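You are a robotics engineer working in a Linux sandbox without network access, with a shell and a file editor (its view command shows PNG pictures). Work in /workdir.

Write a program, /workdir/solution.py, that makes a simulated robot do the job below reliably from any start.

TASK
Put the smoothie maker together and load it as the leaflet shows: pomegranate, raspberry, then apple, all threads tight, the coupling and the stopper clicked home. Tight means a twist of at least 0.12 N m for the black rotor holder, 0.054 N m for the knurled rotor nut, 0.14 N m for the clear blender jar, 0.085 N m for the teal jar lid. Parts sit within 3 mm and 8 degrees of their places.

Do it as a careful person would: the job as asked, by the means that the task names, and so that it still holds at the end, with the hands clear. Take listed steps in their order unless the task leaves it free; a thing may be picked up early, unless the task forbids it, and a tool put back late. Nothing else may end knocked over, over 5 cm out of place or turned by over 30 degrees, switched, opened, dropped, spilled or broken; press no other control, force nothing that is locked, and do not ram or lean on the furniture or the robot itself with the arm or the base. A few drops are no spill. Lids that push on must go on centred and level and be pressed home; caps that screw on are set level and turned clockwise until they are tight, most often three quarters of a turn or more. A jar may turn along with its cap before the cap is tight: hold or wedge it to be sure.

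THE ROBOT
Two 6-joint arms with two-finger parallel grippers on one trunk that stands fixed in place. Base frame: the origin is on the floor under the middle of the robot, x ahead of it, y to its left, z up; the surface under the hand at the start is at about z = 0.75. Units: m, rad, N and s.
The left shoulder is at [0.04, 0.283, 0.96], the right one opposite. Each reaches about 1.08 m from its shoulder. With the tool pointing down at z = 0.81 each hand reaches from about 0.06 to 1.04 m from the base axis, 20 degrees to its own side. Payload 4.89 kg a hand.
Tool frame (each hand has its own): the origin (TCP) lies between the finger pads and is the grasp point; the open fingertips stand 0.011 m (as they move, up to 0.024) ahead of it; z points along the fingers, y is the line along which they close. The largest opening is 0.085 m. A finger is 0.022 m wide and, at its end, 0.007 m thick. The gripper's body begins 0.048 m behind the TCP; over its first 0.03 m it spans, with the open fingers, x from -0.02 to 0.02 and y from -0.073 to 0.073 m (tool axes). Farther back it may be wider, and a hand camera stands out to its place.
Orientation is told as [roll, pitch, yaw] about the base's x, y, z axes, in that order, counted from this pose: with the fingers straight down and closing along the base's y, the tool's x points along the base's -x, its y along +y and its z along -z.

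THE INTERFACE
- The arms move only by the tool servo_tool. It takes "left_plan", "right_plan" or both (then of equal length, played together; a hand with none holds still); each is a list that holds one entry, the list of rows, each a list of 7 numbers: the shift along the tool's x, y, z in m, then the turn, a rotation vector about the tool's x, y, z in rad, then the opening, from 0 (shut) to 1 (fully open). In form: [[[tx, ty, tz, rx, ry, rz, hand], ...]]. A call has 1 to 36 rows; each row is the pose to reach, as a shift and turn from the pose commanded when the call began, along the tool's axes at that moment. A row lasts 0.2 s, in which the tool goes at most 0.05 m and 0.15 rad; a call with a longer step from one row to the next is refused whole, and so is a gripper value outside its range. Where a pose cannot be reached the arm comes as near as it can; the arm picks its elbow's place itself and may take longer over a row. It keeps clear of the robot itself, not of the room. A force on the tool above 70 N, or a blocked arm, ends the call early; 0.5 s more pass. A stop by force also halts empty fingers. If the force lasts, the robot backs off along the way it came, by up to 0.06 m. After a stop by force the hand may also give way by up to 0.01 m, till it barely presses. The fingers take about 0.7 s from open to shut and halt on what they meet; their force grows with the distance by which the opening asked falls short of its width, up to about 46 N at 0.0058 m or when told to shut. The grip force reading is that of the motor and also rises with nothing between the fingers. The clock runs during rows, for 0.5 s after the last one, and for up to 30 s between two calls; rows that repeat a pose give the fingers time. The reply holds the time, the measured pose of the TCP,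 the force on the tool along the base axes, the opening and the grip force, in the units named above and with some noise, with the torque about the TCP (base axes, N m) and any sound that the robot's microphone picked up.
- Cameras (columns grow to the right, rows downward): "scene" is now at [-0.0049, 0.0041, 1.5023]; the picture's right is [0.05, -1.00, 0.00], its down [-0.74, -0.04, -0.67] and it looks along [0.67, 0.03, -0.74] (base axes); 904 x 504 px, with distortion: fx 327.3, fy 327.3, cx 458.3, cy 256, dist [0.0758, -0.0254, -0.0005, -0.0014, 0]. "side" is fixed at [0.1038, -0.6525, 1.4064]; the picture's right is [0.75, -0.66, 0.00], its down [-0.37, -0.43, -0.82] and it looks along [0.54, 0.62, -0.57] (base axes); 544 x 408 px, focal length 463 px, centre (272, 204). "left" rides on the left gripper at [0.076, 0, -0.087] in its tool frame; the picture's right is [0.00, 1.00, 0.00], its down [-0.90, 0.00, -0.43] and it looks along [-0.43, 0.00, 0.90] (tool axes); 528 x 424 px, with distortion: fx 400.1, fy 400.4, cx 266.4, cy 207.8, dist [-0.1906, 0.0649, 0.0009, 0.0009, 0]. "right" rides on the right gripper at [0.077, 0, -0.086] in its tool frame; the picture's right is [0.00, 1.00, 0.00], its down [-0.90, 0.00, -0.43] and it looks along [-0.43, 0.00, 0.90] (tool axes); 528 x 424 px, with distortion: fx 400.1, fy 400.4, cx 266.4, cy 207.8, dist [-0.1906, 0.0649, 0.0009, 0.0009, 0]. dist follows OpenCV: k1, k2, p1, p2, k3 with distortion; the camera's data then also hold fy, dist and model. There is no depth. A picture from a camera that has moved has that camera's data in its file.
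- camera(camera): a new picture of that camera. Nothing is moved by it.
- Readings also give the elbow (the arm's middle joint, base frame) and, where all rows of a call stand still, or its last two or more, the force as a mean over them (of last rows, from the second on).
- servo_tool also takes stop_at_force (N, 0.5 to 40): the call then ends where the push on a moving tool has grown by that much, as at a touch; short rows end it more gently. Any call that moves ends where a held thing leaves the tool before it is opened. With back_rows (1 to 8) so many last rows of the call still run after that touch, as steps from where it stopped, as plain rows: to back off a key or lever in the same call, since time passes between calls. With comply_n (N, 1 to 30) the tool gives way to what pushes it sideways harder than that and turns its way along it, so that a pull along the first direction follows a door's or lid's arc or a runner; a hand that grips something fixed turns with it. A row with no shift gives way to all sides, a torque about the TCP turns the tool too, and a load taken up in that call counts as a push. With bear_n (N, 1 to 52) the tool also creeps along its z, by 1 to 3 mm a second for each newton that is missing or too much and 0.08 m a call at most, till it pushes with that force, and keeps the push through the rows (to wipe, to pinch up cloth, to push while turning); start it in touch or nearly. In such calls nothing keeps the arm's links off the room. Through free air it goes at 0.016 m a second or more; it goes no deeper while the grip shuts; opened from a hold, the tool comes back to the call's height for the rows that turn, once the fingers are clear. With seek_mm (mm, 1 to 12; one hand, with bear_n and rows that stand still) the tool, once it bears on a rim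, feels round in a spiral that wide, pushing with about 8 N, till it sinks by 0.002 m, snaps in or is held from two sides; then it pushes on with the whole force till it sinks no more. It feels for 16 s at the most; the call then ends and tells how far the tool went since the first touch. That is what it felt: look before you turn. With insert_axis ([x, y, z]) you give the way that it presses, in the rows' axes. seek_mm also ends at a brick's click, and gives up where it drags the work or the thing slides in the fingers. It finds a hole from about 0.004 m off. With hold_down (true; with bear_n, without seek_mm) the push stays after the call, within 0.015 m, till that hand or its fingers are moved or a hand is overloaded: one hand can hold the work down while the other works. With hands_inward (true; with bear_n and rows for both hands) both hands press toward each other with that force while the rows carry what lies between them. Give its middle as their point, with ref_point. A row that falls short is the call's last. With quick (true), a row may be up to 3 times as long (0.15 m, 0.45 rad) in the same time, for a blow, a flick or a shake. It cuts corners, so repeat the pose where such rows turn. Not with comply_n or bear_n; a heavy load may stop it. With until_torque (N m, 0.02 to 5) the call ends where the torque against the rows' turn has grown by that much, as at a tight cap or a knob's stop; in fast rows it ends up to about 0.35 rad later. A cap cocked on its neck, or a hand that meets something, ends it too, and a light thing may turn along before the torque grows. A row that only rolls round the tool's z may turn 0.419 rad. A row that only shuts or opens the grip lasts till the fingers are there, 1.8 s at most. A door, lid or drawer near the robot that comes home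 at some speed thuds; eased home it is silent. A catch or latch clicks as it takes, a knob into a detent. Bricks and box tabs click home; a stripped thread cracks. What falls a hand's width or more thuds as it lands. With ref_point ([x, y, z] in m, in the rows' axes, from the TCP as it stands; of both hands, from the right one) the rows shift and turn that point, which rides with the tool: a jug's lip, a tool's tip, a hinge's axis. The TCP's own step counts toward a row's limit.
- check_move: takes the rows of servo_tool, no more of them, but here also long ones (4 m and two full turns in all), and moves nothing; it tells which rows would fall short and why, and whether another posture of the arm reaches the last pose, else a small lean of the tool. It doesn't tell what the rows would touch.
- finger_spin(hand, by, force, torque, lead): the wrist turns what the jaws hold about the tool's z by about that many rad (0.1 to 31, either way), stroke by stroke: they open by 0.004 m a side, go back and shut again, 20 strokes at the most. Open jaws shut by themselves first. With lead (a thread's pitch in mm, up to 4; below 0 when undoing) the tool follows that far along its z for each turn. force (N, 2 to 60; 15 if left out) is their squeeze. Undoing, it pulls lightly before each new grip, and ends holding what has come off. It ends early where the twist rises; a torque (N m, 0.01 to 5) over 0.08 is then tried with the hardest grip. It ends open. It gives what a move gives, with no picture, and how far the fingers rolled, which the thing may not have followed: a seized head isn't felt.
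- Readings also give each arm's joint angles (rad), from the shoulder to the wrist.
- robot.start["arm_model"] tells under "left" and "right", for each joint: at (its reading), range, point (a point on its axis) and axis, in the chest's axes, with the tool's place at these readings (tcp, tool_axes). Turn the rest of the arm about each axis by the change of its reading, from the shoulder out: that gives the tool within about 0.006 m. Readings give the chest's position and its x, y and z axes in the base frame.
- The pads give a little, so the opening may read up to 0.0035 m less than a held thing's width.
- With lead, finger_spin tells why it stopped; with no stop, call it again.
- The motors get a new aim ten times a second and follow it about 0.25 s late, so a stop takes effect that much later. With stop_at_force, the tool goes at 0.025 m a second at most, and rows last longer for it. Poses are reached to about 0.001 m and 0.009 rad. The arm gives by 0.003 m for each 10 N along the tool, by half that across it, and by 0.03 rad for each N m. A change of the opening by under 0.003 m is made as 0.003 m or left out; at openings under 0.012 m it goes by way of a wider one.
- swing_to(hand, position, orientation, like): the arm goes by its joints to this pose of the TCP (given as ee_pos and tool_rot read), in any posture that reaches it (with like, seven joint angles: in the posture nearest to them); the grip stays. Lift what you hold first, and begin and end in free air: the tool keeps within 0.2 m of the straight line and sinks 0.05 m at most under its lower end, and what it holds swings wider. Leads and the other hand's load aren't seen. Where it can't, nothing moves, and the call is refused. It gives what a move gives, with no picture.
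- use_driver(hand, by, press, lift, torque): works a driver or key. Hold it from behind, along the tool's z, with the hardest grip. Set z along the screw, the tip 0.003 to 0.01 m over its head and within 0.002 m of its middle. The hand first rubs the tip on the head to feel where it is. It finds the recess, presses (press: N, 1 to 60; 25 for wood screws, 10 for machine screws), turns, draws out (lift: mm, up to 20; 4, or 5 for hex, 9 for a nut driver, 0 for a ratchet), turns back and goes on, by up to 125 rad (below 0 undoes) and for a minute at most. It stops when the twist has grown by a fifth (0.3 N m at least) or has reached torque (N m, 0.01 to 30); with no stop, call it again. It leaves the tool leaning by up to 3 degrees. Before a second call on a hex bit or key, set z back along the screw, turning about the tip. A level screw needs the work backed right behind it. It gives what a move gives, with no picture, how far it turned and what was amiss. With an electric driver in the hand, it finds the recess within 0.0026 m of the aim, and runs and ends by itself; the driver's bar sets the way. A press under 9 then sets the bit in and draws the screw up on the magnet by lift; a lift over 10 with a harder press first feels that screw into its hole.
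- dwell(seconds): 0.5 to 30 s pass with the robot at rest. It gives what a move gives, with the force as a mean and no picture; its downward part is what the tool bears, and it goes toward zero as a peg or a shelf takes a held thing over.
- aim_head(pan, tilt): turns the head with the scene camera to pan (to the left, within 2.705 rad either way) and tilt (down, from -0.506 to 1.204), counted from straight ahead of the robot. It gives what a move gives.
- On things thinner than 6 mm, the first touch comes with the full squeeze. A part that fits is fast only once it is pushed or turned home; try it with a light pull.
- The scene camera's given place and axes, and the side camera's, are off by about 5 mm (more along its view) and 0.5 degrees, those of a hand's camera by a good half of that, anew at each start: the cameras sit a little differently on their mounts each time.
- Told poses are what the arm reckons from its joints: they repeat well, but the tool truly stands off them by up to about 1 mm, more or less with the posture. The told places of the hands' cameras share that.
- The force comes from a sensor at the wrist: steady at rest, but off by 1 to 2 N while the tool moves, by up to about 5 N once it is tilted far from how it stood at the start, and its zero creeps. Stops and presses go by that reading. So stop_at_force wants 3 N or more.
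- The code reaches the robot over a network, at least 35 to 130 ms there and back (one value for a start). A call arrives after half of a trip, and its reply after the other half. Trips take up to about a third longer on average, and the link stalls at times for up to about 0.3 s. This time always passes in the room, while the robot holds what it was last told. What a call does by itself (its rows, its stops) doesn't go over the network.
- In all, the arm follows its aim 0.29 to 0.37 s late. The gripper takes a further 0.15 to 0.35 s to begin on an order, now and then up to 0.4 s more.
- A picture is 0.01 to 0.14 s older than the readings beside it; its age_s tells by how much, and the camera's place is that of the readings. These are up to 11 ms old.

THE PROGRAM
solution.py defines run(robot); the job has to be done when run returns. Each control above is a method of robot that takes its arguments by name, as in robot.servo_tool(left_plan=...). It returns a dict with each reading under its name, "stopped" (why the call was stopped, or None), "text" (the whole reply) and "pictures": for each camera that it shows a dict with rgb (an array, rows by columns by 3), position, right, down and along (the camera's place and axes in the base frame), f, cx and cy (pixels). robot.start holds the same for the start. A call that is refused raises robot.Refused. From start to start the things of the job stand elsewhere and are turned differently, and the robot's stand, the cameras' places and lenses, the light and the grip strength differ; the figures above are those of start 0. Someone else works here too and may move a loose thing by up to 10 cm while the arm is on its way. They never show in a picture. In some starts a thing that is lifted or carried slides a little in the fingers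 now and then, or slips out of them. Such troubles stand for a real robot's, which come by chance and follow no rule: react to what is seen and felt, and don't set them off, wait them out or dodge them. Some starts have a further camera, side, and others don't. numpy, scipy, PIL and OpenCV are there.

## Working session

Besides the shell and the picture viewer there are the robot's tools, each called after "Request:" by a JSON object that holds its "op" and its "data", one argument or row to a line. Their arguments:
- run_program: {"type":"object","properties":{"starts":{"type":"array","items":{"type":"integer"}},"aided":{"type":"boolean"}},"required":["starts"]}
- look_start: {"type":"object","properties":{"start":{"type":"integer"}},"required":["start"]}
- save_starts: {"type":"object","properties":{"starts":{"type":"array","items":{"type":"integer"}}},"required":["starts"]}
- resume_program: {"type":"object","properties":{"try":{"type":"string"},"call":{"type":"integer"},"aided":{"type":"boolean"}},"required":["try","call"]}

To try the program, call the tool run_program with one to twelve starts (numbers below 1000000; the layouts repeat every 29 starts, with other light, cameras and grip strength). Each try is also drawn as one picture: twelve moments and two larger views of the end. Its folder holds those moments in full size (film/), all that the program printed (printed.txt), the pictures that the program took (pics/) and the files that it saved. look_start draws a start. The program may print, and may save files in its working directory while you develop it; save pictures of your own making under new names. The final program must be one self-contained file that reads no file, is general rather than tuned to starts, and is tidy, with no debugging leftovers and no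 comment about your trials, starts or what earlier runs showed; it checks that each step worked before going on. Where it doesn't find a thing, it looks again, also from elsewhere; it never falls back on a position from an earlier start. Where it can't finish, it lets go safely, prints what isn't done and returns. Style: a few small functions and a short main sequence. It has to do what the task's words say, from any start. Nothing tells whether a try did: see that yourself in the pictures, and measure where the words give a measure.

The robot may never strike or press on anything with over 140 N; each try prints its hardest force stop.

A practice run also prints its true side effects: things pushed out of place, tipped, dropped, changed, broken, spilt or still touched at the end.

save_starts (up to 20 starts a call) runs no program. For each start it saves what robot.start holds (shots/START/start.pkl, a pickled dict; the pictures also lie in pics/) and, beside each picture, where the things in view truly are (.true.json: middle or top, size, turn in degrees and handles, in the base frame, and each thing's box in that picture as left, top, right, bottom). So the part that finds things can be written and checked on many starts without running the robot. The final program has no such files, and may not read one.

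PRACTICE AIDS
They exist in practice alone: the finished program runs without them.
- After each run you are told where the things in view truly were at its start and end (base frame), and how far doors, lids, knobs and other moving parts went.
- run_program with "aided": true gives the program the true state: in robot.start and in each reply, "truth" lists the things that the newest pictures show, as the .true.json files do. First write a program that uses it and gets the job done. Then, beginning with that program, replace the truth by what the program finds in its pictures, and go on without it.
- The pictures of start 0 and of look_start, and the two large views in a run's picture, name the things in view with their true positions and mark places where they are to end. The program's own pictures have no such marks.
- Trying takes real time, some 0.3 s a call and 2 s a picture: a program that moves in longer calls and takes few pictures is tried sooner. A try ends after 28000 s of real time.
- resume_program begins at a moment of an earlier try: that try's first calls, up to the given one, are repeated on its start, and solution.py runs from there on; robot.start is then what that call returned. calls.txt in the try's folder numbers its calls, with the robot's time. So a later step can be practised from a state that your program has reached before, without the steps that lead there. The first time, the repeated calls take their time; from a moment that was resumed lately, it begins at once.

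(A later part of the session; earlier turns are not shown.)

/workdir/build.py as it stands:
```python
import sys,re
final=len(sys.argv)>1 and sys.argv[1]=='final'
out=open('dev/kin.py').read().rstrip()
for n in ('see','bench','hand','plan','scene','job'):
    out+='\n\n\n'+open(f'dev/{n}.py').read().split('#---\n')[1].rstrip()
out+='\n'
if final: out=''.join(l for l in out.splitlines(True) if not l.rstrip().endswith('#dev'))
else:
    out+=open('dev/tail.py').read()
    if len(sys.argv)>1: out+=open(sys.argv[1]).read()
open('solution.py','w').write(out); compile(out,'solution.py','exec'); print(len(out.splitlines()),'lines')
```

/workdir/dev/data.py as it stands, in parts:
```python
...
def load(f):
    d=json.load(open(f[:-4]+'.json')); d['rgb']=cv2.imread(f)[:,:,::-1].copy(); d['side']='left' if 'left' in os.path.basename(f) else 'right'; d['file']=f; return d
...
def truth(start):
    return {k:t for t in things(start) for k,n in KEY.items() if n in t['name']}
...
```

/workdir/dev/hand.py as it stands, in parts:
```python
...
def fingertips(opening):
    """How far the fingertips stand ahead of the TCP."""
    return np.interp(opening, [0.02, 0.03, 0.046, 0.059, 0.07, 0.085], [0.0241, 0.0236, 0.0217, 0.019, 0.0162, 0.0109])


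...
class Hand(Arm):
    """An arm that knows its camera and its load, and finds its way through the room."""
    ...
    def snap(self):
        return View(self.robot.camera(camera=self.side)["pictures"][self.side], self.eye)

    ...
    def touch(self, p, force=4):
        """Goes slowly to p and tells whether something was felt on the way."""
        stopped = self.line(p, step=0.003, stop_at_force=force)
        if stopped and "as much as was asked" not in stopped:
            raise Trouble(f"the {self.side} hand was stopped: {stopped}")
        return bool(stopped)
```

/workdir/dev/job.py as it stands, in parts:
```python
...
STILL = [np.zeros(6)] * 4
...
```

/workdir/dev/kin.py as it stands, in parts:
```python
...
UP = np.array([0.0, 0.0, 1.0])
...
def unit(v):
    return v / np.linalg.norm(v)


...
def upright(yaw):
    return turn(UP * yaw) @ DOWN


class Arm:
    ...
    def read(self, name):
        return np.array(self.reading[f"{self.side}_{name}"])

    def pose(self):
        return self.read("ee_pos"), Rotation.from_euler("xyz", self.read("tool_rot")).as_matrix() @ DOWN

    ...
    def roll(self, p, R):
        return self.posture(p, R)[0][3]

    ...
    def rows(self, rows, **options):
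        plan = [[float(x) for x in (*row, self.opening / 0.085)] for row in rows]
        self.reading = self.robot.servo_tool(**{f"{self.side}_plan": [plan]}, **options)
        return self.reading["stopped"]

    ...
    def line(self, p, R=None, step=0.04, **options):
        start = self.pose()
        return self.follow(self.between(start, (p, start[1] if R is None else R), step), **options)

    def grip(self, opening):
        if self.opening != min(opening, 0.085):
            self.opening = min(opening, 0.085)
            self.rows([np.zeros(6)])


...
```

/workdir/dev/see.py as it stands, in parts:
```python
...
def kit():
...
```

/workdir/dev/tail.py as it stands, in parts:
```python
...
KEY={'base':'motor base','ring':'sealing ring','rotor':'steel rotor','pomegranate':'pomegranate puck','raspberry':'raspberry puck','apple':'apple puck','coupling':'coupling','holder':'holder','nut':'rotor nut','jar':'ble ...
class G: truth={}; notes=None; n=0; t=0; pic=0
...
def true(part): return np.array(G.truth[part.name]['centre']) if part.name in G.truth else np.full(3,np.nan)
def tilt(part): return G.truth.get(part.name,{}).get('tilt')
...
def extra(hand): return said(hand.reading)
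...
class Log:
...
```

```bash
cd /workdir && cat dev/scene.py dev/job.py dev/tail.py dev/x1.py
```

```text
from plan import *
#---
class Scene:
    """What is known of the table: the parts, which of them are still to be fitted, and everything else on it."""

    def __init__(self, hands):
        self.hands, self.parts, self.todo = hands, kit(), list(ORDER)
        self.base, self.plate = self.parts["base"], self.parts["plate"]
        self.top, self.clutter, self.shifted = None, None, set()

    def loose(self):
        return [self.parts[name] for name in self.todo]

    def stack(self):
        return [self.base] + [self.parts[name] for name in ORDER if name not in self.todo]

    def seat(self, part):
        return np.append(self.base.middle[:2], TABLE + FITS[part.name].home + part.height / 2)

    def heights(self, *without):
        return stamp(self.clutter, [part for part in self.parts.values() if part not in without and part.middle is not None])

    def room(self, *without):
        return Room(self.heights(*without))

    def fitters(self):
        """The hands that can stand upright over the whole smoothie maker."""
        return [hand for hand in self.hands if apart(hand.shoulder, self.base.middle) < REACH + 0.01]

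    def over_edge(self, part):
        """How far the part's middle lies outside the plate's edge."""
        return (np.abs((part.middle - self.plate.middle) @ self.plate.axes) - self.plate.corners().max(0))[:2].max()

    def settle(self):
        """Puts the fitted parts on the base's axis, and the loose ones on what lies under them."""
        for part in self.stack()[1:]:
            part.middle = self.seat(part)
        for part in self.loose():
            if part.middle is not None and (self.over_edge(part) < 0 or part.foot() < TABLE + 0.012):
                part.middle = part.middle + UP * (TABLE + self.plate.height * (self.over_edge(part) < 0) - part.foot())

    def learn(self, views):
        """Finds everything in a set of pictures of the whole table."""
        plain = [self.parts[name] for name in ("coupling", "lid", "raspberry", "pomegranate", "holder", "stopper") if name in self.todo]
        if self.clutter is None:
            for hand in self.hands:
                hand.eye.balance([view for view in views if view.eye is hand.eye])
            for part in plain:
                part.score, part.middle, part.axes = search(part, views, False)
            self.sightings = [(copy.copy(part), views) for part in plain]
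            calibrate([hand.eye for hand in self.hands], self.sightings)
        taken = []
        for name in ("base", "coupling", "lid", "raspberry", "pomegranate", "apple", "ring", "holder", "stopper", "jar", "nut", "rotor"):
            if name == "base" or name in self.todo:
                part = self.parts[name]
                found = [search(part, views, lying, taken) for lying in (False, True)[:1 + (name == "jar")]]
                part.score, part.middle, part.axes = max(found, key=lambda option: option[0])
                taken.append(part)
        self.plate.score, self.plate.middle, self.plate.axes = search(self.plate, views, False)
        if self.clutter is None:
            ring, rotor, board = (self.parts[name] for name in ("ring", "rotor", "board"))
            along = (rotor.middle - ring.middle) * [1, 1, 0]
            board.middle, board.axes = np.append((ring.middle + along / 2)[:2], TABLE + 0.0035), swing(np.eye(3)[0], unit(along))
            ring.middle[2], rotor.middle[2] = (TABLE + part.floors[0] + part.height / 2 for part in (ring, rotor))
        self.settle()
        self.top, self.clutter = chart(views, self.parts.values())

    def locate(self, part, view):
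        """Finds the part again in a picture of the place where it was."""
        found = refine(part, [view], part.middle, part.axes, [part.middle[2]])
        others = [other for other in [self.base, *self.loose()] if other.middle is not None and apart(other.middle, part.middle) > 0.005]
        farther = search(part, [view], part.lies(), others, part.middle)
        note("locate", part.name, "was %.2f" % part.score, "near %.2f" % found[0], "far %.2f" % farther[0], err(part, found[1]), "moved", mm(found[1] - part.middle), mm(farther[1] - part.middle))  #dev
        if farther[0] > found[0] + 0.1:
            found = farther
        if found[0] < 0.5 * part.score:
            raise Trouble(f"the {part.name} is not where it was")
        _, part.middle, part.axes = found
        if part in self.stack():
            self.base.middle = np.append(part.middle[:2], self.base.middle[2])
        self.settle()

    def fitting(self, part):
        """A way to take the part from straight above when its turn has come, or None if it has to be moved first."""
        if part.lies() or racked(part) or abs(self.over_edge(part)) < part.radius + 0.002:
            return None
        earlier = self.loose()[:self.todo.index(part.name)]
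        heights = stamp(self.heights(part, *earlier), [other.moved(self.seat(other), np.eye(3)) for other in earlier])
        return next((plan for plan in options(part, self.fitters(), Room(heights), [0.0]) if plan.margin > 1), None)

    def spots(self, part):
        """Free places for the part, the best first."""
        space = ndimage.distance_transform_edt(self.top & (self.heights(part) == 0)) * CELL
        spots = lattice(np.array([0.6, 0.0, TABLE]), (0.22, 0.4), 0.02).reshape(-1, 3)
        spots = spots[np.min([apart(spots, hand.shoulder) for hand in self.fitters() or self.hands], 0) < 0.82]
        spots = spots[(beneath(space, spots) > part.radius + 0.015) & (apart(spots, self.base.middle) > 0.15)]
        return spots[np.argsort(0.03 * apart(spots, part.middle) - beneath(space, spots).clip(0, part.radius + 0.045))]

    def errand(self, part):
        """A way to take the part to a free place from which it can go on, or None."""
        room, spots = self.room(part), self.spots(part)[:90:3]
        plans = options(part, self.hands, room, TILTS[:1] if racked(part) else TILTS)
        for plan in sorted(plans, key=lambda plan: (plan.margin < 2, not rights(part, plan)))[:12]:
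            for p, R, after in placings(part, plan, room, spots):
                if not after.lies() or any(rights(after, then) and then.margin > 2 for then in options(after, self.hands, room, TILTS)):
                    return plan._replace(put=(p, R))

    def next_errand(self, parts):
        """The part to move so that these can be fitted: one of them, or else one that stands in their way."""
        stuck = sorted((part for part in parts if not self.fitting(part)), key=lambda part: part.name == "jar")
        near = [part for part in self.loose() if part not in stuck and part.name not in self.shifted
                and any(apart(part.middle, other.middle) < 0.13 for other in stuck)]
        for least, candidates in ((2, stuck + near), (1, stuck)):
            for part in candidates:
                plan = self.errand(part)
                if plan and plan.margin >= least:
                    return part
        if stuck:
            raise Trouble(f"no way to take the {stuck[0].name}")
from scene import *
#---
STROKE = (2.6, -2.3)
# The opening of the fingers, the height over the table at which their tips must come to rest, and the push.
PROBES = {"coupling": (0.0, 0.08, 45), "holder": (0.02, 0.104, 5), "ring": (0.0515, 0.0955, 8), "nut": (0.0, 0.127, 5),
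          "jar": (0.05, 0.2175, 5), "lid": (0.03, 0.232, 5), "stopper": (0.0, 0.243, 35)}
STILL = [np.zeros(6)] * 4


def survey(scene):
    """Looks over the whole table from above, each hand on its side."""
    views = []
    for hand in scene.hands:
        hand.go(*hand.raised(*hand.pose(), hand.rest[0][2]))
        hand.go(*hand.rest)
    for hand in scene.hands:
        hand.grip(0.085)
        for x, y in [(0.46, 0.31), *((x, 0.1) for x in (0.46, 0.62, 0.78, 0.92)), *((x, 0.31) for x in (0.92, 0.78, 0.62))]:
            roll, target = hand.roll(*hand.pose()), np.array([x + 0.06 * (x > 0.9), y * hand.sign, TABLE])
            poses = [pose for pose in gazes(np.array([x, y * hand.sign, 1.2]), target) if hand.reaches(*pose)]
            hand.go(*min(poses, key=lambda pose: abs(pose[1][0, 1]) + 0.1 * abs(hand.roll(*pose) - roll)))
            views.append(hand.snap())
        hand.go(*hand.rest)
    scene.learn(views)
    note("survey", *[f"{p.name[:4]} {p.score:.2f} {err(p, p.middle)}" for p in scene.parts.values()])  #dev


def tune(scene):
    """Has each hand look at a near part from three sides, which tells how its camera sits."""
    for hand in scene.hands:
        part = min((scene.parts[name] for name in ("coupling", "lid", "stopper", "holder")),
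                   key=lambda part: abs(apart(part.middle, hand.shoulder) - 0.6))
        room, views = use(scene, hand), []
        for roll in (2.1, 0.0, -2.1):
            views.append(hand.look(room, part.middle, 0.2, roll))
        scene.sightings.append((copy.copy(part), views))
    calibrate([hand.eye for hand in scene.hands], scene.sightings)
    note("mounts", *[(hand.eye.mount * 1000).round(1) for hand in scene.hands])  #dev


def use(scene, hand):
    """Sends the other hands to rest, and gives the room in which this one moves."""
    room = scene.room()
    for other in scene.hands:
        if other is not hand and apart(other.pose()[0], other.rest[0]) > 0.02:
            other.travel(room, *other.rest)
    return room


def close_in(scene, part, choose):
    """Brings a hand over the part, and again if it has been moved meanwhile. Gives the plan to take it."""
    plan = choose(part)
    for _ in range(4):
        above = plan.hand.look(use(scene, plan.hand), part.middle, 0.24, plan.hand.roll(plan.p, plan.R))
        scene.locate(part, above)
        plan = choose(part)
        room = use(scene, plan.hand)
        plan.hand.grip(plan.width + SLACK)
        plan.hand.travel(room, *way_in(plan.p, plan.R)[-1])
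        score, middle, _ = fit(part, [plan.hand.snap()], part.middle, [part.axes], [part.middle[2]])
        note("hover", part.name, plan.hand.side, "m", plan.margin, "tilt", np.hypot(*plan.R[:2, 2]).round(2), "score %.2f" % score, mm(middle - part.middle), err(part, middle))  #dev
        if score > 0.35 * part.score and apart(middle, part.middle) < 0.006:
            return plan
    raise Trouble(f"the {part.name} can't be made out")


def take(scene, part, choose, lift=0.02):
    plan = close_in(scene, part, choose)
    hand, on_rack = plan.hand, racked(part)
    hand.go(*way_in(plan.p, plan.R)[-1])
    if hand.touch(plan.p, 6) and np.linalg.norm(hand.pose()[0] - plan.p) > 0.003:
        raise Trouble(f"the fingers met something beside the {part.name}")
    hand.grip(0)
    p, R = hand.pose()
    hand.load, hand.offset, hand.axes = part, plan.R.T @ (part.middle - plan.p) + UP * R[2, 2] * (plan.p - p)[2], plan.R.T @ part.axes
    note("gripped", part.name, hand.read("gripper_width"), mm(p - plan.p))  #dev
    if not (0.02 if on_rack else plan.width - 0.005) < hand.read("gripper_width") < plan.width + 0.003:
        hand.load = None
        raise Trouble(f"the {part.name} is not in the grip")
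    part.middle = None
    for _ in range(5 * on_rack):
        hand.rows([[0, 0, -0.0015, 0, 0, 0]] * 2)
    hand.go(p + UP * lift, step=0.008)
    return plan


def let_go(hand, middle):
    """Opens the fingers and draws the hand back from the part, which stays at middle."""
    part, (p, R) = hand.load, hand.pose()
    if part.name == "ring" and hand.read("gripper_width") > 0.015:
        for opening in np.arange(0.035, 0.066, 0.006):
            hand.grip(opening)
    hand.grip(hand.read("gripper_width") + 0.011)
    hand.load, part.middle, part.axes = None, middle, R @ hand.axes
    part.axes = swing(part.axes[:, 2], unit(part.axes[:, 2] * [1, 1, 0]) if part.lies() else UP) @ part.axes
    hand.go(p - R[:, 2] * HOVER, step=0.02)


def put_down(scene, hand, p, R):
    hand.travel(scene.room(), p + UP * 0.02, R)
    hand.touch(p - UP * 0.008)
    middle = hand.pose()[0] + R @ hand.offset
    note("put", hand.load.name, mm(hand.pose()[0] - p))  #dev
    let_go(hand, np.append(middle[:2], (p + R @ hand.offset)[2]))


def make_room(scene, parts):
    """Moves parts to free places until each of these can be taken from straight above."""
    for _ in range(20):
        part = scene.next_errand(parts)
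        if part is None:
            return
        scene.shifted.add(part.name)
        plan = take(scene, part, scene.errand)
        put_down(scene, plan.hand, *plan.put)
    raise Trouble("the parts can't be laid out")


def draw_nearer(scene):
    """Draws the base a little toward the robot if no hand could stand upright over the whole machine."""
    base = scene.base
    hand = min(scene.hands, key=lambda hand: apart(hand.shoulder, base.middle))
    short = apart(hand.shoulder, base.middle) - REACH
    if short > 0 and scene.todo == ORDER:
        goal = base.middle + unit((hand.shoulder - base.middle) * [1, 1, 0]) * min(short + 0.008, 0.035)
        plan = take(scene, base, lambda part: options(part, [hand], scene.room(part), [0.0])[0], 0.005)
        p, R = hand.holding(goal, plan.R @ hand.axes)
        hand.touch(p + UP * 0.005, 8)
        hand.touch(hand.pose()[0] - UP * 0.006)
        let_go(hand, np.append(hand.pose()[0][:2], goal[2]))


def aim(scene, hand, part):
    """Looks past the held part at its place, and gives the pose that holds it there with its foot on the table's level."""
    mark, room, R = scene.parts[FITS[part.name].mark], scene.room(), hand.attitude([hand.posture(scene.base.middle, DOWN)[0][0], 0, 0, STROKE[0]])
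    hang = hand.offset[2] + part.height / 2
    height = max(mark.middle[2] + mark.height / 2 + 0.11, TABLE + FITS[part.name].rim + hang + 0.025)
    hand.travel(room, np.append(mark.middle[:2] - R[:2, 0] * (EYE[0] - max(mark.radius, 0.027)), height), R)
    view = hand.snap()
    scene.locate(mark, view)
    p, R0 = hand.pose()
    score, middle, _ = fit(part, [view], p + R0 @ hand.offset, [R0 @ hand.axes], [(p + R0 @ hand.offset)[2]])
    note("held", part.name, "score %.2f" % score, mm(R0.T @ (middle - p) - hand.offset), "true", mm(R0.T @ (true(part) - p) - hand.offset), "tilt", tilt(part), "w", hand.read("gripper_width"))  #dev
    if score < 0.35 * part.score or apart(middle, p + R0 @ hand.offset) > 0.005:
        raise Trouble(f"the {part.name} has slid in the fingers")
    hand.offset[0] = (R0.T @ (middle - p))[0]
    return hand.holding(np.append(scene.base.middle[:2], TABLE + part.height / 2), R @ hand.axes)


def set_on(scene, hand, part):
    """Lowers the part into its place, feeling for the way in where it meets a rim."""
    _, _, _, home, rim, _ = FITS[part.name]
    p, R = aim(scene, hand, part)
    hand.travel(scene.room(), p + UP * (rim + 0.02), R)
    hand.go(p + UP * (rim + 0.018), R)
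    free = hand.read("ft_force")[2], hand.read("wrist_torque")[2]
    felt = hand.touch(p + UP * (rim - 0.011 if home < rim - 0.02 else home - 0.003))
    note("set", part.name, felt, "foot %.4f" % (hand.pose()[0] - p)[2], mm(hand.pose()[0] - p)[:2], hand.read("ft_force"))  #dev
    if felt and (hand.pose()[0] - p)[2] > rim - 0.0025 and part.name != "ring":
        hand.rows(STILL, bear_n=25 if part.name == "coupling" else 8, seek_mm=5)
        note("seek", "foot %.4f" % (hand.pose()[0] - p)[2], mm(hand.pose()[0] - p)[:2], extra(hand))  #dev
    if (hand.pose()[0] - p)[2] > rim + 0.001 - 0.003 * (rim - home > 0.015) + 0.003 * (part.name == "ring"):
        raise Trouble(f"the {part.name} doesn't go in")
    return free


def twist(hand, angle, step, **options):
    """Turns the held part clockwise about its own axis while pressing on it; tells whether the torque ended that."""
    for count in np.diff(np.append(np.arange(0, round(angle / step), 36), round(angle / step))):
        rows = [[0, 0, 0, 0, 0, step * (k + 1)] for k in range(count)]
        stopped = hand.rows(rows, bear_n=6, ref_point=[float(x) for x in hand.offset], **options)
        if stopped and "torque grew" not in stopped:
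            raise Trouble(f"the {hand.load.name} can't be turned: {stopped}")
        if stopped:
            return True
    return False


def screw(hand, part, free):
    """Screws the part on, stroke by stroke, and tightens it in small steps."""
    goal = FITS[part.name].twist
    for stroke in range(12):
        if twist(hand, hand.roll(*hand.pose()) - STROKE[1], 0.07, until_torque=0.3 * goal):
            for _ in range(20):
                note("  tighten", hand.read("wrist_torque")[2] - free[1], hand.roll(*hand.pose()).round(3), hand.pose()[0][2], hand.read("ft_force"))  #dev
                if hand.read("wrist_torque")[2] - free[1] > goal:
                    return
                if hand.roll(*hand.pose()) < STROKE[1] - 0.5:
                    break
                twist(hand, 0.025, 0.025)
        p, R = hand.pose()
        note("stroke", part.name, p, hand.roll(p, R).round(2), hand.read("ft_force"), hand.read("wrist_torque"))  #dev
        if stroke == 0:
            hand.rows([[0, 0, -0.0035, 0, 0, 0]] * 4)
            note("pull", hand.read("ft_force")[2] - free[0], mm(hand.pose()[0] - p))  #dev
            if hand.read("ft_force")[2] > free[0] - 2:
                raise Trouble(f"the thread of the {part.name} doesn't take")
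            hand.rows([[0, 0, 0.002, 0, 0, 0]])
        back, middle = STROKE[0] - hand.roll(p, R), p + R @ (hand.offset * [1, 1, 0])
        hand.grip(FITS[part.name].width + 0.011)
        hand.rows([[0, 0, 0, 0, 0, -back * k / 14] for k in range(1, 15)])
        hand.go(middle, turn(UP * back) @ swing(R[:, 2], -UP) @ R)
        hand.offset[:2] = 0
        hand.grip(0)
    raise Trouble(f"the {part.name} doesn't get tight")


def probe(hand, part):
    """Presses on the part with the fingertips, and checks by their height that it is home."""
    opening, top, push = PROBES[part.name]
    hand.grip(opening)
    p = np.append(part.middle[:2], TABLE + top + fingertips(opening))
    hand.go(p + UP * 0.022)
    hand.touch(p - UP * 0.004)
    first = hand.pose()[0][2] - p[2]  #dev
    hand.rows(STILL * 3, bear_n=push)
    proud = hand.pose()[0][2] - p[2]
    note("probe", part.name, "%.4f %.4f" % (first, proud), hand.read("ft_force"), extra(hand))  #dev
    hand.go(p + UP * 0.025, step=0.02)
    if abs(proud) > 0.0022:
        raise Trouble(f"the {part.name} is not home")


def check(scene, hand, part):
    """Sees from above that the part lies in its place."""
    view = hand.look(scene.room(), part.middle, 0.2 + TABLE + FITS[part.name].rim - part.middle[2], hand.roll(*hand.pose()))
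    score, middle, _ = fit(part, [view], part.middle, part.rests(False)[0], [part.middle[2]])
    note("check", part.name, "%.2f" % score, mm(middle - part.middle), err(part, part.middle), tilt(part))  #dev
    if score < 0.15 or apart(middle, part.middle) > 0.006:
        raise Trouble(f"the {part.name} is not seen in its place")


def mount(scene, part):
    make_room(scene, [part])
    hand = take(scene, part, scene.fitting).hand
    free = set_on(scene, hand, part)
    if FITS[part.name].twist:
        screw(hand, part, free)
    p, R = hand.pose()
    scene.base.middle[:2] = (p + R @ hand.offset)[:2]
    let_go(hand, scene.seat(part))
    if part.name in PROBES:
        probe(hand, part)
    else:
        check(scene, hand, part)
    scene.todo.remove(part.name)
    done(hand, part)  #dev


def run(robot):
    robot = Log(robot)  #dev
    scene = Scene([Hand(robot, side) for side in ("left", "right")])
    try:
        survey(scene)
        tune(scene)
        draw_nearer(scene)
        make_room(scene, scene.loose())
        while scene.todo:
            mount(scene, scene.loose()[0])
        use(scene, None)
    except Trouble as trouble:
        print("Trouble:", trouble)
    print("Not done: " + ", ".join(scene.todo) if scene.todo else "The smoothie maker is put together and loaded.")


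# ---- development only ----
KEY={'base':'motor base','ring':'sealing ring','rotor':'steel rotor','pomegranate':'pomegranate puck','raspberry':'raspberry puck','apple':'apple puck','coupling':'coupling','holder':'holder','nut':'rotor nut','jar':'blender jar','lid':'jar lid','stopper':'stopper','plate':'white plate','board':'drying board'}
class G: truth={}; notes=None; n=0; t=0; pic=0
def note(*a):
    G.notes.write(f'[{G.n} t{G.t:.0f} p{G.pic}] '+' '.join(str(x.round(4).tolist()).replace(' ','') if isinstance(x,np.ndarray) else ('%.3f'%x if isinstance(x,float) else str(x)) for x in a)+'\n')
def mm(v): return (np.asarray(v)*1000).round(1)
def true(part): return np.array(G.truth[part.name]['centre']) if part.name in G.truth else np.full(3,np.nan)
def tilt(part): return G.truth.get(part.name,{}).get('tilt')
def err(part,middle): return 'e'+str(mm(middle-true(part)).tolist()).replace(' ','') if part.name in G.truth else ''
def said(rep): return [l[:170] for l in rep['text'].split('\n') if not l.startswith(('left','right','chest','head','t:'))] or ''
def extra(hand): return said(hand.reading)
def done(hand,part): note('DONE',part.name)
class Log:
    def __init__(s,r): s._r=r; s.start=r.start; s.Refused=r.Refused; s.f=open('log.txt','w',buffering=1); G.notes=open('notes.txt','w',buffering=1); G.truth={}; G.n=0; G.pic=0
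    def __getattr__(s,name):
        fn=getattr(s._r,name)
        def call(**kw):
            rep=fn(**kw); G.n+=1; G.pic+=name=='camera'
            for t in rep.get('truth') or []:
                for k,n in KEY.items():
                    if n in t['name']: G.truth[k]=t
            hs=[h for h in ('left','right') if h+'_plan' in kw or kw.get('hand')==h]
            o=' '.join(f'{k}={v}' for k,v in kw.items() if not k.endswith('_plan') and k!='ref_point')
            ln=f'{G.n} {name[:6]} {o} '
            if 't' in rep:
                G.t=rep['t']; ln+=f"t{rep['t']} "
                for h in hs:
                    if h+'_plan' in kw: ln+=f"n{len(kw[h+'_plan'][0])} g{kw[h+'_plan'][0][-1][6]*85:.0f} "
                    ln+=f"{h[0].upper()} {rep[h+'_ee_pos']} {rep[h+'_tool_rot']} F{rep[h+'_ft_force']} T{rep[h+'_wrist_torque']} w{rep[h+'_gripper_width']} ".replace(', ',',')
                ln+=str(said(rep))
                if 'heard' in rep['text'] or (rep['stopped'] and 'asked' not in rep['stopped']): note('>>',said(rep))
            s.f.write(ln+'\n'); return rep
        return call

def run(robot):
    robot=Log(robot); h=Hand(robot,'left'); K=kit(); part=K['ring']; board=K['board']; rotor=K['rotor']
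    def to(p,R): h.line(np.array(p),R); h.line(np.array(p),R,step=0.01)
    r=Hand(robot,'right'); c=np.array([0.774,0.115,0.768]); n=[0]
    eye=np.array([0.66,0.055,0.815])
    P=[q for q in gazes(eye,c) if r.reaches(*q) and q[1][2,0]<-0.7 or r.reaches(*q) and q[1][2,0]>0.7]
    P=[(eye-Rr@EYE,Rr) for Rr in [swing(-UP,unit(c-eye))@upright(y)@swing(np.array([-0.6,0,0.8]),UP) for y in np.arange(0,6.28,0.1)]]
    P=[q for q in P if r.reaches(*q)]; print([(q[0].round(3),q[1][2].round(2)) for q in P][:3]); q=min(P,key=lambda q:q[1][2,0])
    print(q, Room(np.zeros(SPOTS.shape[:2],np.float32)).margin(r,[q],gripper(0.085)))
    def film(tag):
        v=r.snap(); u=v.project(true(part)).astype(int); im=v.lens['rgb'][:,:,::-1]
        cv2.imwrite(f'my_{n[0]:02d}_{tag}.png',im); n[0]+=1
        print(tag,round(h.pose()[0][2]-fingertips(h.read('gripper_width')),4),h.read('gripper_width'),h.read('finger_force'),h.read('ft_force')[2],true(part),tilt(part),true(rotor))
    d=unit((c-eye)*[1,1,0]); R=upright(np.arctan2(d[1],d[0])+np.pi/2)
    class Own:
        def snap(s): return h.snap()
    r.line(*r.rest); r=Own()
    R=upright(1.3); to([*c[:2],0.87],R); h.snap()
    for d,w,N in ((-0.005,0.055,7),(0.0003,0.05,4)):
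        h.grip(0.07); to([*c[:2],0.80],R); to([*c[:2],0.766+d+0.019],R); p=h.pose()[0]; film('open')
        h.grip(w); film('shut')
        for i in range(N): h.rows([[0,0,-0.0015,0,0,0]]*2); film('up')
        h.grip(0.07); to([*c[:2],0.85],R); h.snap(); c=true(part)
```

View /workdir/start0/pics/000_scene.png

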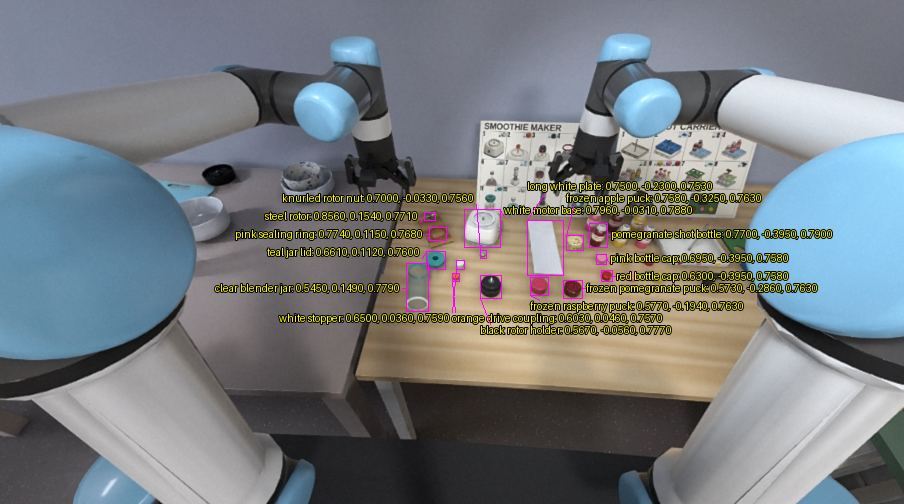

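```bash
cd /workdir && ls runs | tail -12; ls runs/032_start0; cat runs/032_start0/printed.txt | cut -c1-200; cat pic.py mont.py; python3 -c "
import json
d=json.load(open('shots/0/pics/000_scene.true.json')) if __import__('os').path.exists('shots/0/pics/000_scene.true.json') else None
print(json.dumps(d)[:6000])"; ls shots | head -50
```

```text
027_start36
027_start37
027_start38
027_start39
027_start40
028_start0
029_start0
029_start3
029_start7
030_start0
031_start0
032_start0
calls.txt
film
film.png
log.txt
my_00_open.png
my_01_shut.png
my_02_up.png
my_03_up.png
my_04_up.png
my_05_up.png
my_06_up.png
my_07_up.png
my_08_up.png
my_09_open.png
my_10_shut.png
my_11_up.png
my_12_up.png
my_13_up.png
my_14_up.png
notes.txt
pics
printed.txt
solution.py
[(array([0.76 , 0.103, 0.783]), array([-0.46,  0.44, -0.77])), (array([0.76 , 0.104, 0.783]), array([-0.49,  0.35, -0.8 ])), (array([0.759, 0.105, 0.783]), array([-0.52,  0.26, -0.82]))]
(array([0.7583139 , 0.106895  , 0.78359482]), array([[-0.73561495, -0.47039789,  0.48743867],
       [-0.40119775,  0.88233395,  0.24602268],
       [-0.54581224, -0.01458133, -0.83778063]])) 4
open 0.7634 0.0703 0.0 0.4 [0.774 0.115 0.768] 0 [0.856 0.154 0.771]
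shut 0.7607 0.0588 20.4 0.4 [0.774 0.115 0.769] 0 [0.856 0.154 0.771]
up 0.7621 0.0581 17.6 -0.1 [0.774 0.115 0.77 ] 0 [0.856 0.154 0.771]
up 0.7638 0.0593 1.8 -0.2 [0.774 0.115 0.769] 0 [0.856 0.154 0.771]
up 0.7649 0.0581 15.7 -0.6 [0.774 0.115 0.77 ] 0 [0.856 0.154 0.771]
up 0.7662 0.0583 13.0 -0.6 [0.774 0.115 0.769] 0 [0.856 0.154 0.771]
up 0.7696 0.0648 0.1 -1.2 [0.774 0.115 0.768] 0 [0.856 0.154 0.771]
up 0.7695 0.0588 21.6 -0.7 [0.774 0.115 0.77 ] 0 [0.856 0.154 0.771]
up 0.7713 0.0533 0.6 2.8 [0.772 0.115 0.768] 0 [0.856 0.154 0.771]
open 0.7691 0.0703 0.0 -0.5 [0.773 0.115 0.768] 0 [0.856 0.154 0.771]
shut 0.7664 0.0588 45.4 -0.3 [0.773 0.115 0.769] 0 [0.856 0.154 0.771]
up 0.7676 0.0588 44.8 -0.3 [0.773 0.115 0.77 ] 0 [0.856 0.154 0.771]
up 0.7681 0.0564 31.8 -0.2 [0.773 0.116 0.77 ] 1 [0.856 0.154 0.771]
up 0.7691 0.0504 9.9 -1.0 [0.773 0.116 0.771] 1 [0.856 0.154 0.771]
up 0.7707 0.0504 0.0 -0.6 [0.77  0.117 0.769] 6 [0.856 0.154 0.771]
import sys,glob,os,subprocess
# pic.py cols scale run:p,p,p ...
fs=[]
for a in sys.argv[3:]:
    r,ps=a.split(':'); d=glob.glob(f'runs/{r.split("_")[0]}_start{r.split("_")[1]}')[0]
    L=[f for f in sorted(glob.glob(d+'/pics/*.png'),key=lambda f:int(os.path.basename(f).split('_')[0])) if not os.path.basename(f).startswith('000')]
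    fs+=[L[int(p)-1] for p in ps.split(',')]
subprocess.run(['python3','mont.py','v/a.png',sys.argv[1],sys.argv[2]]+fs)
import cv2,numpy as np,sys,os
# mont.py out cols scale files...
out=sys.argv[1]; cols=int(sys.argv[2]); sc=float(sys.argv[3]); fs=sys.argv[4:]
ims=[]
for f in fs:
    im=cv2.imread(f); im=cv2.resize(im,None,fx=sc,fy=sc,interpolation=cv2.INTER_CUBIC if sc>=1 else cv2.INTER_AREA)
    cv2.putText(im,os.path.basename(f)[:-4],(5,15),0,0.5,(0,255,255),1); ims.append(im)
H=max(i.shape[0] for i in ims); W=max(i.shape[1] for i in ims)
ims=[cv2.copyMakeBorder(i,0,H-i.shape[0],0,W-i.shape[1],0) for i in ims]
while len(ims)%cols: ims.append(ims[0]*0)
cv2.imwrite(out,np.vstack([np.hstack(ims[i:i+cols]) for i in range(0,len(ims),cols)]))
{"time_s": 0.0, "things": [{"name": "white motor base", "centre": [0.796, -0.031, 0.788], "size": [0.11, 0.11, 0.076], "yaw": -14.0, "tilt": 0, "foot_top_z": [0.75, 0.826], "box": [464, 209, 500, 247]}, {"name": "pink sealing ring", "centre": [0.774, 0.115, 0.768], "size": [0.059, 0.059, 0.005], "yaw": -65.0, "tilt": 0, "foot_top_z": [0.766, 0.771], "box": [429, 227, 446, 240]}, {"name": "steel rotor", "centre": [0.856, 0.154, 0.771], "size": [0.04, 0.04, 0.01], "yaw": -65.0, "tilt": 0, "foot_top_z": [0.766, 0.776], "box": [424, 212, 435, 220]}, {"name": "frozen pomegranate puck", "centre": [0.573, -0.286, 0.763], "size": [0.046, 0.046, 0.026], "yaw": -83.0, "tilt": 0, "foot_top_z": [0.75, 0.776], "box": [563, 280, 582, 298]}, {"name": "frozen raspberry puck", "centre": [0.577, -0.194, 0.763], "size": [0.046, 0.046, 0.026], "yaw": 115.0, "tilt": 0, "foot_top_z": [0.75, 0.776], "box": [530, 277, 548, 295]}, {"name": "frozen apple puck", "centre": [0.758, -0.325, 0.763], "size": [0.046, 0.046, 0.026], "yaw": -37.0, "tilt": 0, "foot_top_z":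 [0.75, 0.776], "box": [566, 235, 583, 250]}, {"name": "orange drive coupling", "centre": [0.603, 0.046, 0.757], "size": [0.021, 0.021, 0.014], "yaw": 169.0, "tilt": 0, "foot_top_z": [0.75, 0.764], "box": [452, 273, 459, 281]}, {"name": "black rotor holder", "centre": [0.567, -0.056, 0.777], "size": [0.059, 0.059, 0.055], "yaw": -66.0, "tilt": 0, "foot_top_z": [0.75, 0.805], "box": [480, 275, 501, 298]}, {"name": "knurled rotor nut", "centre": [0.7, -0.033, 0.756], "size": [0.021, 0.021, 0.012], "yaw": 110.0, "tilt": 0, "foot_top_z": [0.75, 0.762], "box": [480, 250, 486, 258]}, {"name": "clear blender jar", "centre": [0.545, 0.149, 0.779], "size": [0.059, 0.059, 0.122], "yaw": -173.0, "tilt": 90, "foot_top_z": [0.75, 0.809], "box": [406, 263, 428, 311]}, {"name": "teal jar lid", "centre": [0.661, 0.112, 0.76], "size": [0.059, 0.059, 0.021], "yaw": 171.0, "tilt": 0, "foot_top_z": [0.75, 0.771], "box": [426, 251, 445, 269]}, {"name": "white stopper", "centre": [0.65, 0.036, 0.759], "size": [0.025, 0.025, 0.018], "yaw": -17.0, "tilt": 0, "foot_top_z": [0.75, 0.768], "box": [456, 260, 464, 269]}, {"name": "long white plate", "centre": [0.75, -0.23, 0.753], "size": [0.085, 0.24, 0.007], "yaw": -90.0, "tilt": 0, "foot_top_z": [0.75, 0.757], "box": [527, 220, 563, 275]}, {"name": "red bottle cap", "centre": [0.63, -0.395, 0.758], "size": [0.028, 0.028, 0.016], "yaw": -90.0, "tilt": 0, "foot_top_z": [0.75, 0.766], "box": [601, 270, 612, 281]}, {"name": "pink bottle cap", "centre": [0.695, -0.395, 0.758], "size": [0.028, 0.028, 0.016], "yaw": -90.0, "tilt": 0, "foot_top_z": [0.75, 0.766], "box": [596, 254, 606, 264]}, {"name": "pomegranate shot bottle", "centre": [0.77, -0.395, 0.79], "size": [0.036, 0.036, 0.08], "yaw": -90.0, "tilt": 0, "foot_top_z": [0.75, 0.83], "box": [589,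 223, 607, 247]}]}
0
1
10
11
12
13
14
15
16
17
18
19
2
20
21
22
23
24
25
26
27
28
3
4
5
6
7
8
9
```

```bash
cd /workdir && python3 mont.py v/a.png 3 0.9 runs/032_start0/my_0{0,1,6}*.png runs/032_start0/my_1{0,3,4}*.png; ls runs/032_start0/pics | head -40
```

```text
000_left.json
000_left.png
000_right.json
000_right.png
000_scene.json
000_scene.png
000_side.json
000_side.png
005_left.json
005_left.png
012_left.json
012_left.png
014_left.json
014_left.png
016_left.json
016_left.png
019_left.json
019_left.png
021_left.json
021_left.png
023_left.json
023_left.png
026_left.json
026_left.png
028_left.json
028_left.png
030_left.json
030_left.png
035_left.json
035_left.png
041_left.json
041_left.png
043_left.json
043_left.png
045_left.json
045_left.png
048_left.json
048_left.png
050_left.json
050_left.png
```

View /workdir/v/a.png

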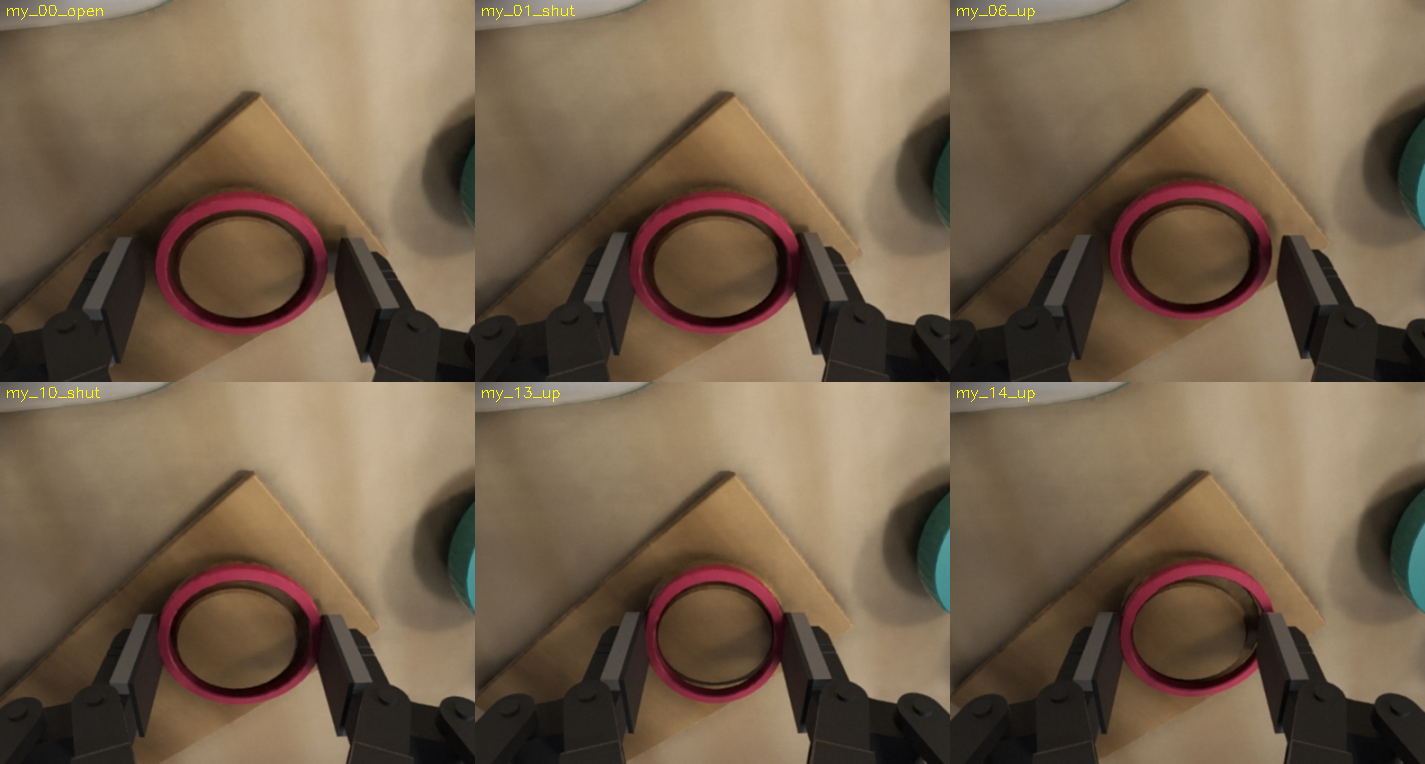

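```bash
cd /workdir && cat > dev/x1.py <<'EOF'

def run(robot):
    robot=Log(robot); K=kit(); part=K['ring']; board=K['board']; rotor=K['rotor']
    for t in robot.start['truth']:
        for k,n in KEY.items():
            if n in t['name']: G.truth[k]=t
    c=true(part); h=Hand(robot,'left' if c[1]>0 else 'right'); n=[0]
    def to(p,R): h.line(np.array(p),R,step=0.02); h.line(np.array(p),R,step=0.01)
    def film(tag):
        v=h.snap(); n[0]+=1
        print(tag,'tips',round(h.pose()[0][2]-fingertips(h.read('gripper_width')),4),'w',h.read('gripper_width'),h.read('finger_force'),h.read('ft_force')[2],'ring',true(part),tilt(part),'rotor',true(rotor),'tcp',h.pose()[0].round(4))
    d=unit((true(rotor)-c)*[1,1,0]); yaw=np.arctan2(d[1],d[0])
    R=min((upright(yaw+k*np.pi) for k in (0,1)),key=lambda R:abs(h.roll(c,R)))
    to([*c[:2],0.92],R); h.snap(); c=true(part)
    for tips,w,up in ((0.762,0.050,0.04),(0.762,0.054,0.04),(0.762,0.045,0.04),(0.763,0.0,0.04)):
        print('---',tips,w,up)
        h.grip(0.07); to([*c[:2],0.81],R); to([*c[:2],tips+0.019],R); p=h.pose()[0]
        h.grip(w); film('shut')
        h.rows([[0,0,-up,0,0,0]]*2); print(extra(h)); film('up')
        h.rows(STILL); film('later')
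        if true(part)[2]>0.78:
            off=true(part)-h.pose()[0]
            to(np.append((c-off)[:2],0.782-off[2]),R); print(h.touch(c-off+UP*0.001,3)); film('down')
        h.grip(0.07); to([*c[:2],0.85],R); film('left'); c=true(part)
        if c[2]>0.7695 or tilt(part)>2: break
EOF
python3 build.py dev/x1.py; python3 - <<'EOF'
import json,glob
for s in range(29):
    for f in glob.glob(f'/workdir/shots/{s}/pics/000_scene.true.json'):
        d=json.load(open(f)); T={t['name']:t for t in d['things']}
        import numpy as np
        r=[t for n,t in T.items() if 'ring' in n]
        if r:
            c=np.array(r[0]['centre']); near=sorted((round(float(np.linalg.norm((np.array(t['centre'])-c)[:2])),3),n[-8:]) for n,t in T.items() if 'ring' not in n and 'steel' not in n)[:2]
            print(s,c,near)
EOF
```

```text
1031 lines
0 [0.774 0.115 0.768] [(0.113, ' jar lid'), (0.147, ' stopper')]
1 [0.797 0.192 0.768] [(0.043, 'ng board'), (0.107, ' jar lid')]
2 [0.807 0.236 0.768] [(0.141, 'ple puck'), (0.182, 'nder jar')]
3 [0.815 0.223 0.768] [(0.042, 'ng board'), (0.084, 'coupling')]
4 [0.821 0.327 0.768] [(0.177, ' stopper'), (0.179, 'r holder')]
5 [0.852 0.2   0.768] [(0.138, 'nder jar'), (0.17, ' stopper')]
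6 [0.797 0.256 0.768] [(0.129, 'r holder'), (0.193, 'coupling')]
7 [0.93  0.229 0.768] [(0.124, 'nder jar'), (0.149, 'r holder')]
8 [0.892 0.089 0.768] [(0.132, 'coupling'), (0.135, ' jar lid')]
9 [0.737 0.239 0.768] [(0.135, 'r holder'), (0.201, ' stopper')]
10 [0.725 0.152 0.768] [(0.137, 'coupling'), (0.142, ' jar lid')]
11 [0.779 0.095 0.768] [(0.104, 'otor nut'), (0.147, 'rry puck')]
12 [0.784 0.139 0.768] [(0.096, 'coupling'), (0.132, 'otor nut')]
13 [0.738 0.17  0.768] [(0.118, 'nder jar'), (0.199, 'r holder')]
14 [0.75  0.093 0.768] [(0.043, 'ng board'), (0.114, 'r holder')]
15 [0.89  0.206 0.768] [(0.174, 'nder jar'), (0.187, ' stopper')]
16 [0.762 0.312 0.768] [(0.043, 'ng board'), (0.148, 'nder jar')]
17 [0.777 0.249 0.768] [(0.105, 'nder jar'), (0.114, 'otor nut')]
18 [0.615 0.159 0.768] [(0.043, 'ng board'), (0.128, 'r holder')]
19 [0.791 0.138 0.768] [(0.129, 'r holder'), (0.144, 'coupling')]
20 [0.708 0.132 0.768] [(0.137, 'coupling'), (0.152, 'nder jar')]
21 [0.843 0.185 0.768] [(0.133, 'otor nut'), (0.15, 'tor base')]
22 [0.798 0.292 0.768] [(0.042, 'ng board'), (0.157, ' jar lid')]
23 [0.83  0.249 0.768] [(0.12, 'r holder'), (0.14, ' stopper')]
24 [0.767 0.221 0.768] [(0.133, 'nder jar'), (0.137, 'rry puck')]
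25 [0.675 0.186 0.768] [(0.043, 'ng board'), (0.161, 'ple puck')]
26 [0.852 0.129 0.768] [(0.111, 'otor nut'), (0.147, ' jar lid')]
27 [0.883 0.134 0.768] [(0.13, 'otor nut'), (0.195, 'r holder')]
28 [0.8   0.21  0.768] [(0.112, ' jar lid'), (0.13, 'r holder')]
```

Request:
{"op": "run_program", "data": {
  "starts": [0,10],
  "aided": true
}}

```text
start 0: the program ran to its end; ended at 19 s after 18 calls; force stops 0; side effects: none; picture: runs/033_start0/film.png
truly, at the start (base frame, m): white motor base middle [0.796, -0.031, 0.788], turned -14.0 degrees; pink sealing ring middle [0.774, 0.115, 0.768], turned -65.0 degrees; steel rotor middle [0.856, 0.154, 0.771], turned -65.0 degrees; frozen pomegranate puck middle [0.573, -0.286, 0.763], turned -83.0 degrees; frozen raspberry puck middle [0.577, -0.194, 0.763], turned 115.0 degrees; frozen apple puck middle [0.758, -0.325, 0.763], turned -37.0 degrees; orange drive coupling middle [0.603, 0.046, 0.757], turned 169.0 degrees; black rotor holder middle [0.567, -0.056, 0.777], turned -66.0 degrees; knurled rotor nut middle [0.7, -0.033, 0.756], turned 110.0 degrees; clear blender jar middle [0.545, 0.149, 0.779], turned -173.0 degrees; teal jar lid middle [0.661, 0.112, 0.76], turned 171.0 degrees; white stopper middle [0.65, 0.036, 0.759], turned -17.0 degrees; long white plate middle [0.75, -0.23, 0.753], turned -90.0 degrees; red bottle cap middle [0.63, -0.395, 0.758], turned -90.0 degrees; pink bottle cap middle [0.695, -0.395, 0.758], turned -90.0 degrees; pomegranate shot bottle middle [0.77, -0.395, 0.79], turned -90.0 degrees
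truly, at the end (base frame, m): white motor base middle [0.796, -0.031, 0.788], turned -14.0 degrees; pink sealing ring middle [0.776, 0.116, 0.769], turned -67.0 degrees; steel rotor middle [0.878, 0.15, 0.763], turned -134.0 degrees; frozen pomegranate puck middle [0.573, -0.286, 0.763], turned -83.0 degrees; frozen raspberry puck middle [0.577, -0.194, 0.763], turned 115.0 degrees; frozen apple puck middle [0.758, -0.325, 0.763], turned -37.0 degrees; orange drive coupling middle [0.603, 0.046, 0.757], turned 169.0 degrees; black rotor holder middle [0.567, -0.056, 0.777], turned -66.0 degrees; knurled rotor nut middle [0.7, -0.033, 0.756], turned 110.0 degrees; clear blender jar middle [0.545, 0.149, 0.779], turned -173.0 degrees; teal jar lid middle [0.661, 0.112, 0.76], turned 171.0 degrees; white stopper middle [0.65, 0.036, 0.759], turned -17.0 degrees; small drying board middle [0.809, 0.132, 0.76], turned -65.0 degrees; long white plate middle [0.75, -0.23, 0.753], turned -90.0 degrees; red bottle cap middle [0.63, -0.395, 0.758], turned -90.0 degrees; pink bottle cap middle [0.695, -0.395, 0.758], turned -90.0 degrees
--- 0.762 0.05 0.04
shut tips 0.7616 w 0.0588 44.9 0.2 ring [0.774 0.115 0.768] 0 rotor [0.856 0.154 0.771] tcp [0.7737 0.115  0.7806]
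['stopped in row 2 (left hand): the held thing left the tool; the commanded pose is now the measured one']
up tips 0.799 w 0.0475 0.1 -0.4 ring [0.775 0.117 0.769] 10 rotor [0.878 0.15  0.763] tcp [0.774  0.1149 0.8204]
later tips 0.7994 w 0.0499 0.1 -0.2 ring [0.776 0.116 0.769] 11 rotor [0.878 0.15  0.763] tcp [0.7739 0.1149 0.8203]
left tips 0.8338 w 0.0701 0.1 0.0 ring [0.776 0.116 0.769] 11 rotor [0.878 0.15  0.763] tcp [0.7743 0.1148 0.85  ]

start 10: the program ran to its end; ended at 20 s after 18 calls; force stops 0; side effects: none; picture: runs/033_start10/film.png
truly, at the start (base frame, m): white motor base middle [0.69, -0.096, 0.788], turned 85.0 degrees; pink sealing ring middle [0.725, 0.152, 0.768], turned -80.0 degrees; steel rotor middle [0.814, 0.169, 0.771], turned -80.0 degrees; frozen pomegranate puck middle [0.863, -0.117, 0.763], turned 121.0 degrees; frozen raspberry puck middle [0.551, -0.027, 0.763], turned -135.0 degrees; frozen apple puck middle [0.51, -0.165, 0.763], turned 28.0 degrees; orange drive coupling middle [0.594, 0.192, 0.757], turned 88.0 degrees; black rotor holder middle [0.826, 0.002, 0.777], turned 14.0 degrees; knurled rotor nut middle [0.575, 0.141, 0.756], turned 90.0 degrees; clear blender jar middle [0.94, 0.134, 0.779], turned -62.0 degrees; teal jar lid middle [0.68, 0.017, 0.76], turned -83.0 degrees; white stopper middle [0.584, -0.257, 0.759], turned -13.0 degrees; pomegranate shot bottle middle [0.77, -0.395, 0.79], turned -90.0 degrees; pink bottle cap middle [0.695, -0.395, 0.758], turned -90.0 degrees; red bottle cap middle [0.63, -0.395, 0.758], turned -90.0 degrees; apple shot bottle middle [0.77, -0.465, 0.79], turned -90.0 degrees
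truly, at the end (base frame, m): white motor base middle [0.69, -0.096, 0.788], turned 85.0 degrees; pink sealing ring middle [0.761, 0.175, 0.767], turned 68.0 degrees; steel rotor middle [0.815, 0.168, 0.771], turned -79.0 degrees; frozen pomegranate puck middle [0.863, -0.117, 0.763], turned 121.0 degrees; frozen raspberry puck middle [0.551, -0.027, 0.763], turned -135.0 degrees; frozen apple puck middle [0.51, -0.165, 0.763], turned 28.0 degrees; orange drive coupling middle [0.594, 0.192, 0.757], turned 88.0 degrees; black rotor holder middle [0.826, 0.002, 0.777], turned 14.0 degrees; knurled rotor nut middle [0.575, 0.141, 0.756], turned 90.0 degrees; clear blender jar middle [0.94, 0.134, 0.779], turned -62.0 degrees; teal jar lid middle [0.68, 0.017, 0.76], turned -83.0 degrees; white stopper middle [0.584, -0.257, 0.759], turned -13.0 degrees; small drying board middle [0.768, 0.159, 0.76], turned -79.0 degrees; pomegranate shot bottle middle [0.77, -0.395, 0.79], turned -90.0 degrees; pink bottle cap middle [0.695, -0.395, 0.758], turned -90.0 degrees; red bottle cap middle [0.63, -0.395, 0.758], turned -90.0 degrees
--- 0.762 0.05 0.04
shut tips 0.7618 w 0.0587 59.8 0.1 ring [0.725 0.152 0.769] 0 rotor [0.814 0.169 0.771] tcp [0.7249 0.1513 0.7809]
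['stopped in row 2 (left hand): the held thing left the tool; the commanded pose is now the measured one']
up tips 0.7994 w 0.0485 0.2 -0.4 ring [0.761 0.175 0.767] 13 rotor [0.815 0.168 0.771] tcp [0.7249 0.1517 0.8206]
later tips 0.8002 w 0.0505 0.1 -0.4 ring [0.761 0.175 0.767] 13 rotor [0.815 0.168 0.771] tcp [0.7247 0.1515 0.821 ]
left tips 0.8338 w 0.0703 0.0 -0.1 ring [0.761 0.175 0.767] 13 rotor [0.815 0.168 0.771] tcp [0.7247 0.1522 0.8499]
```

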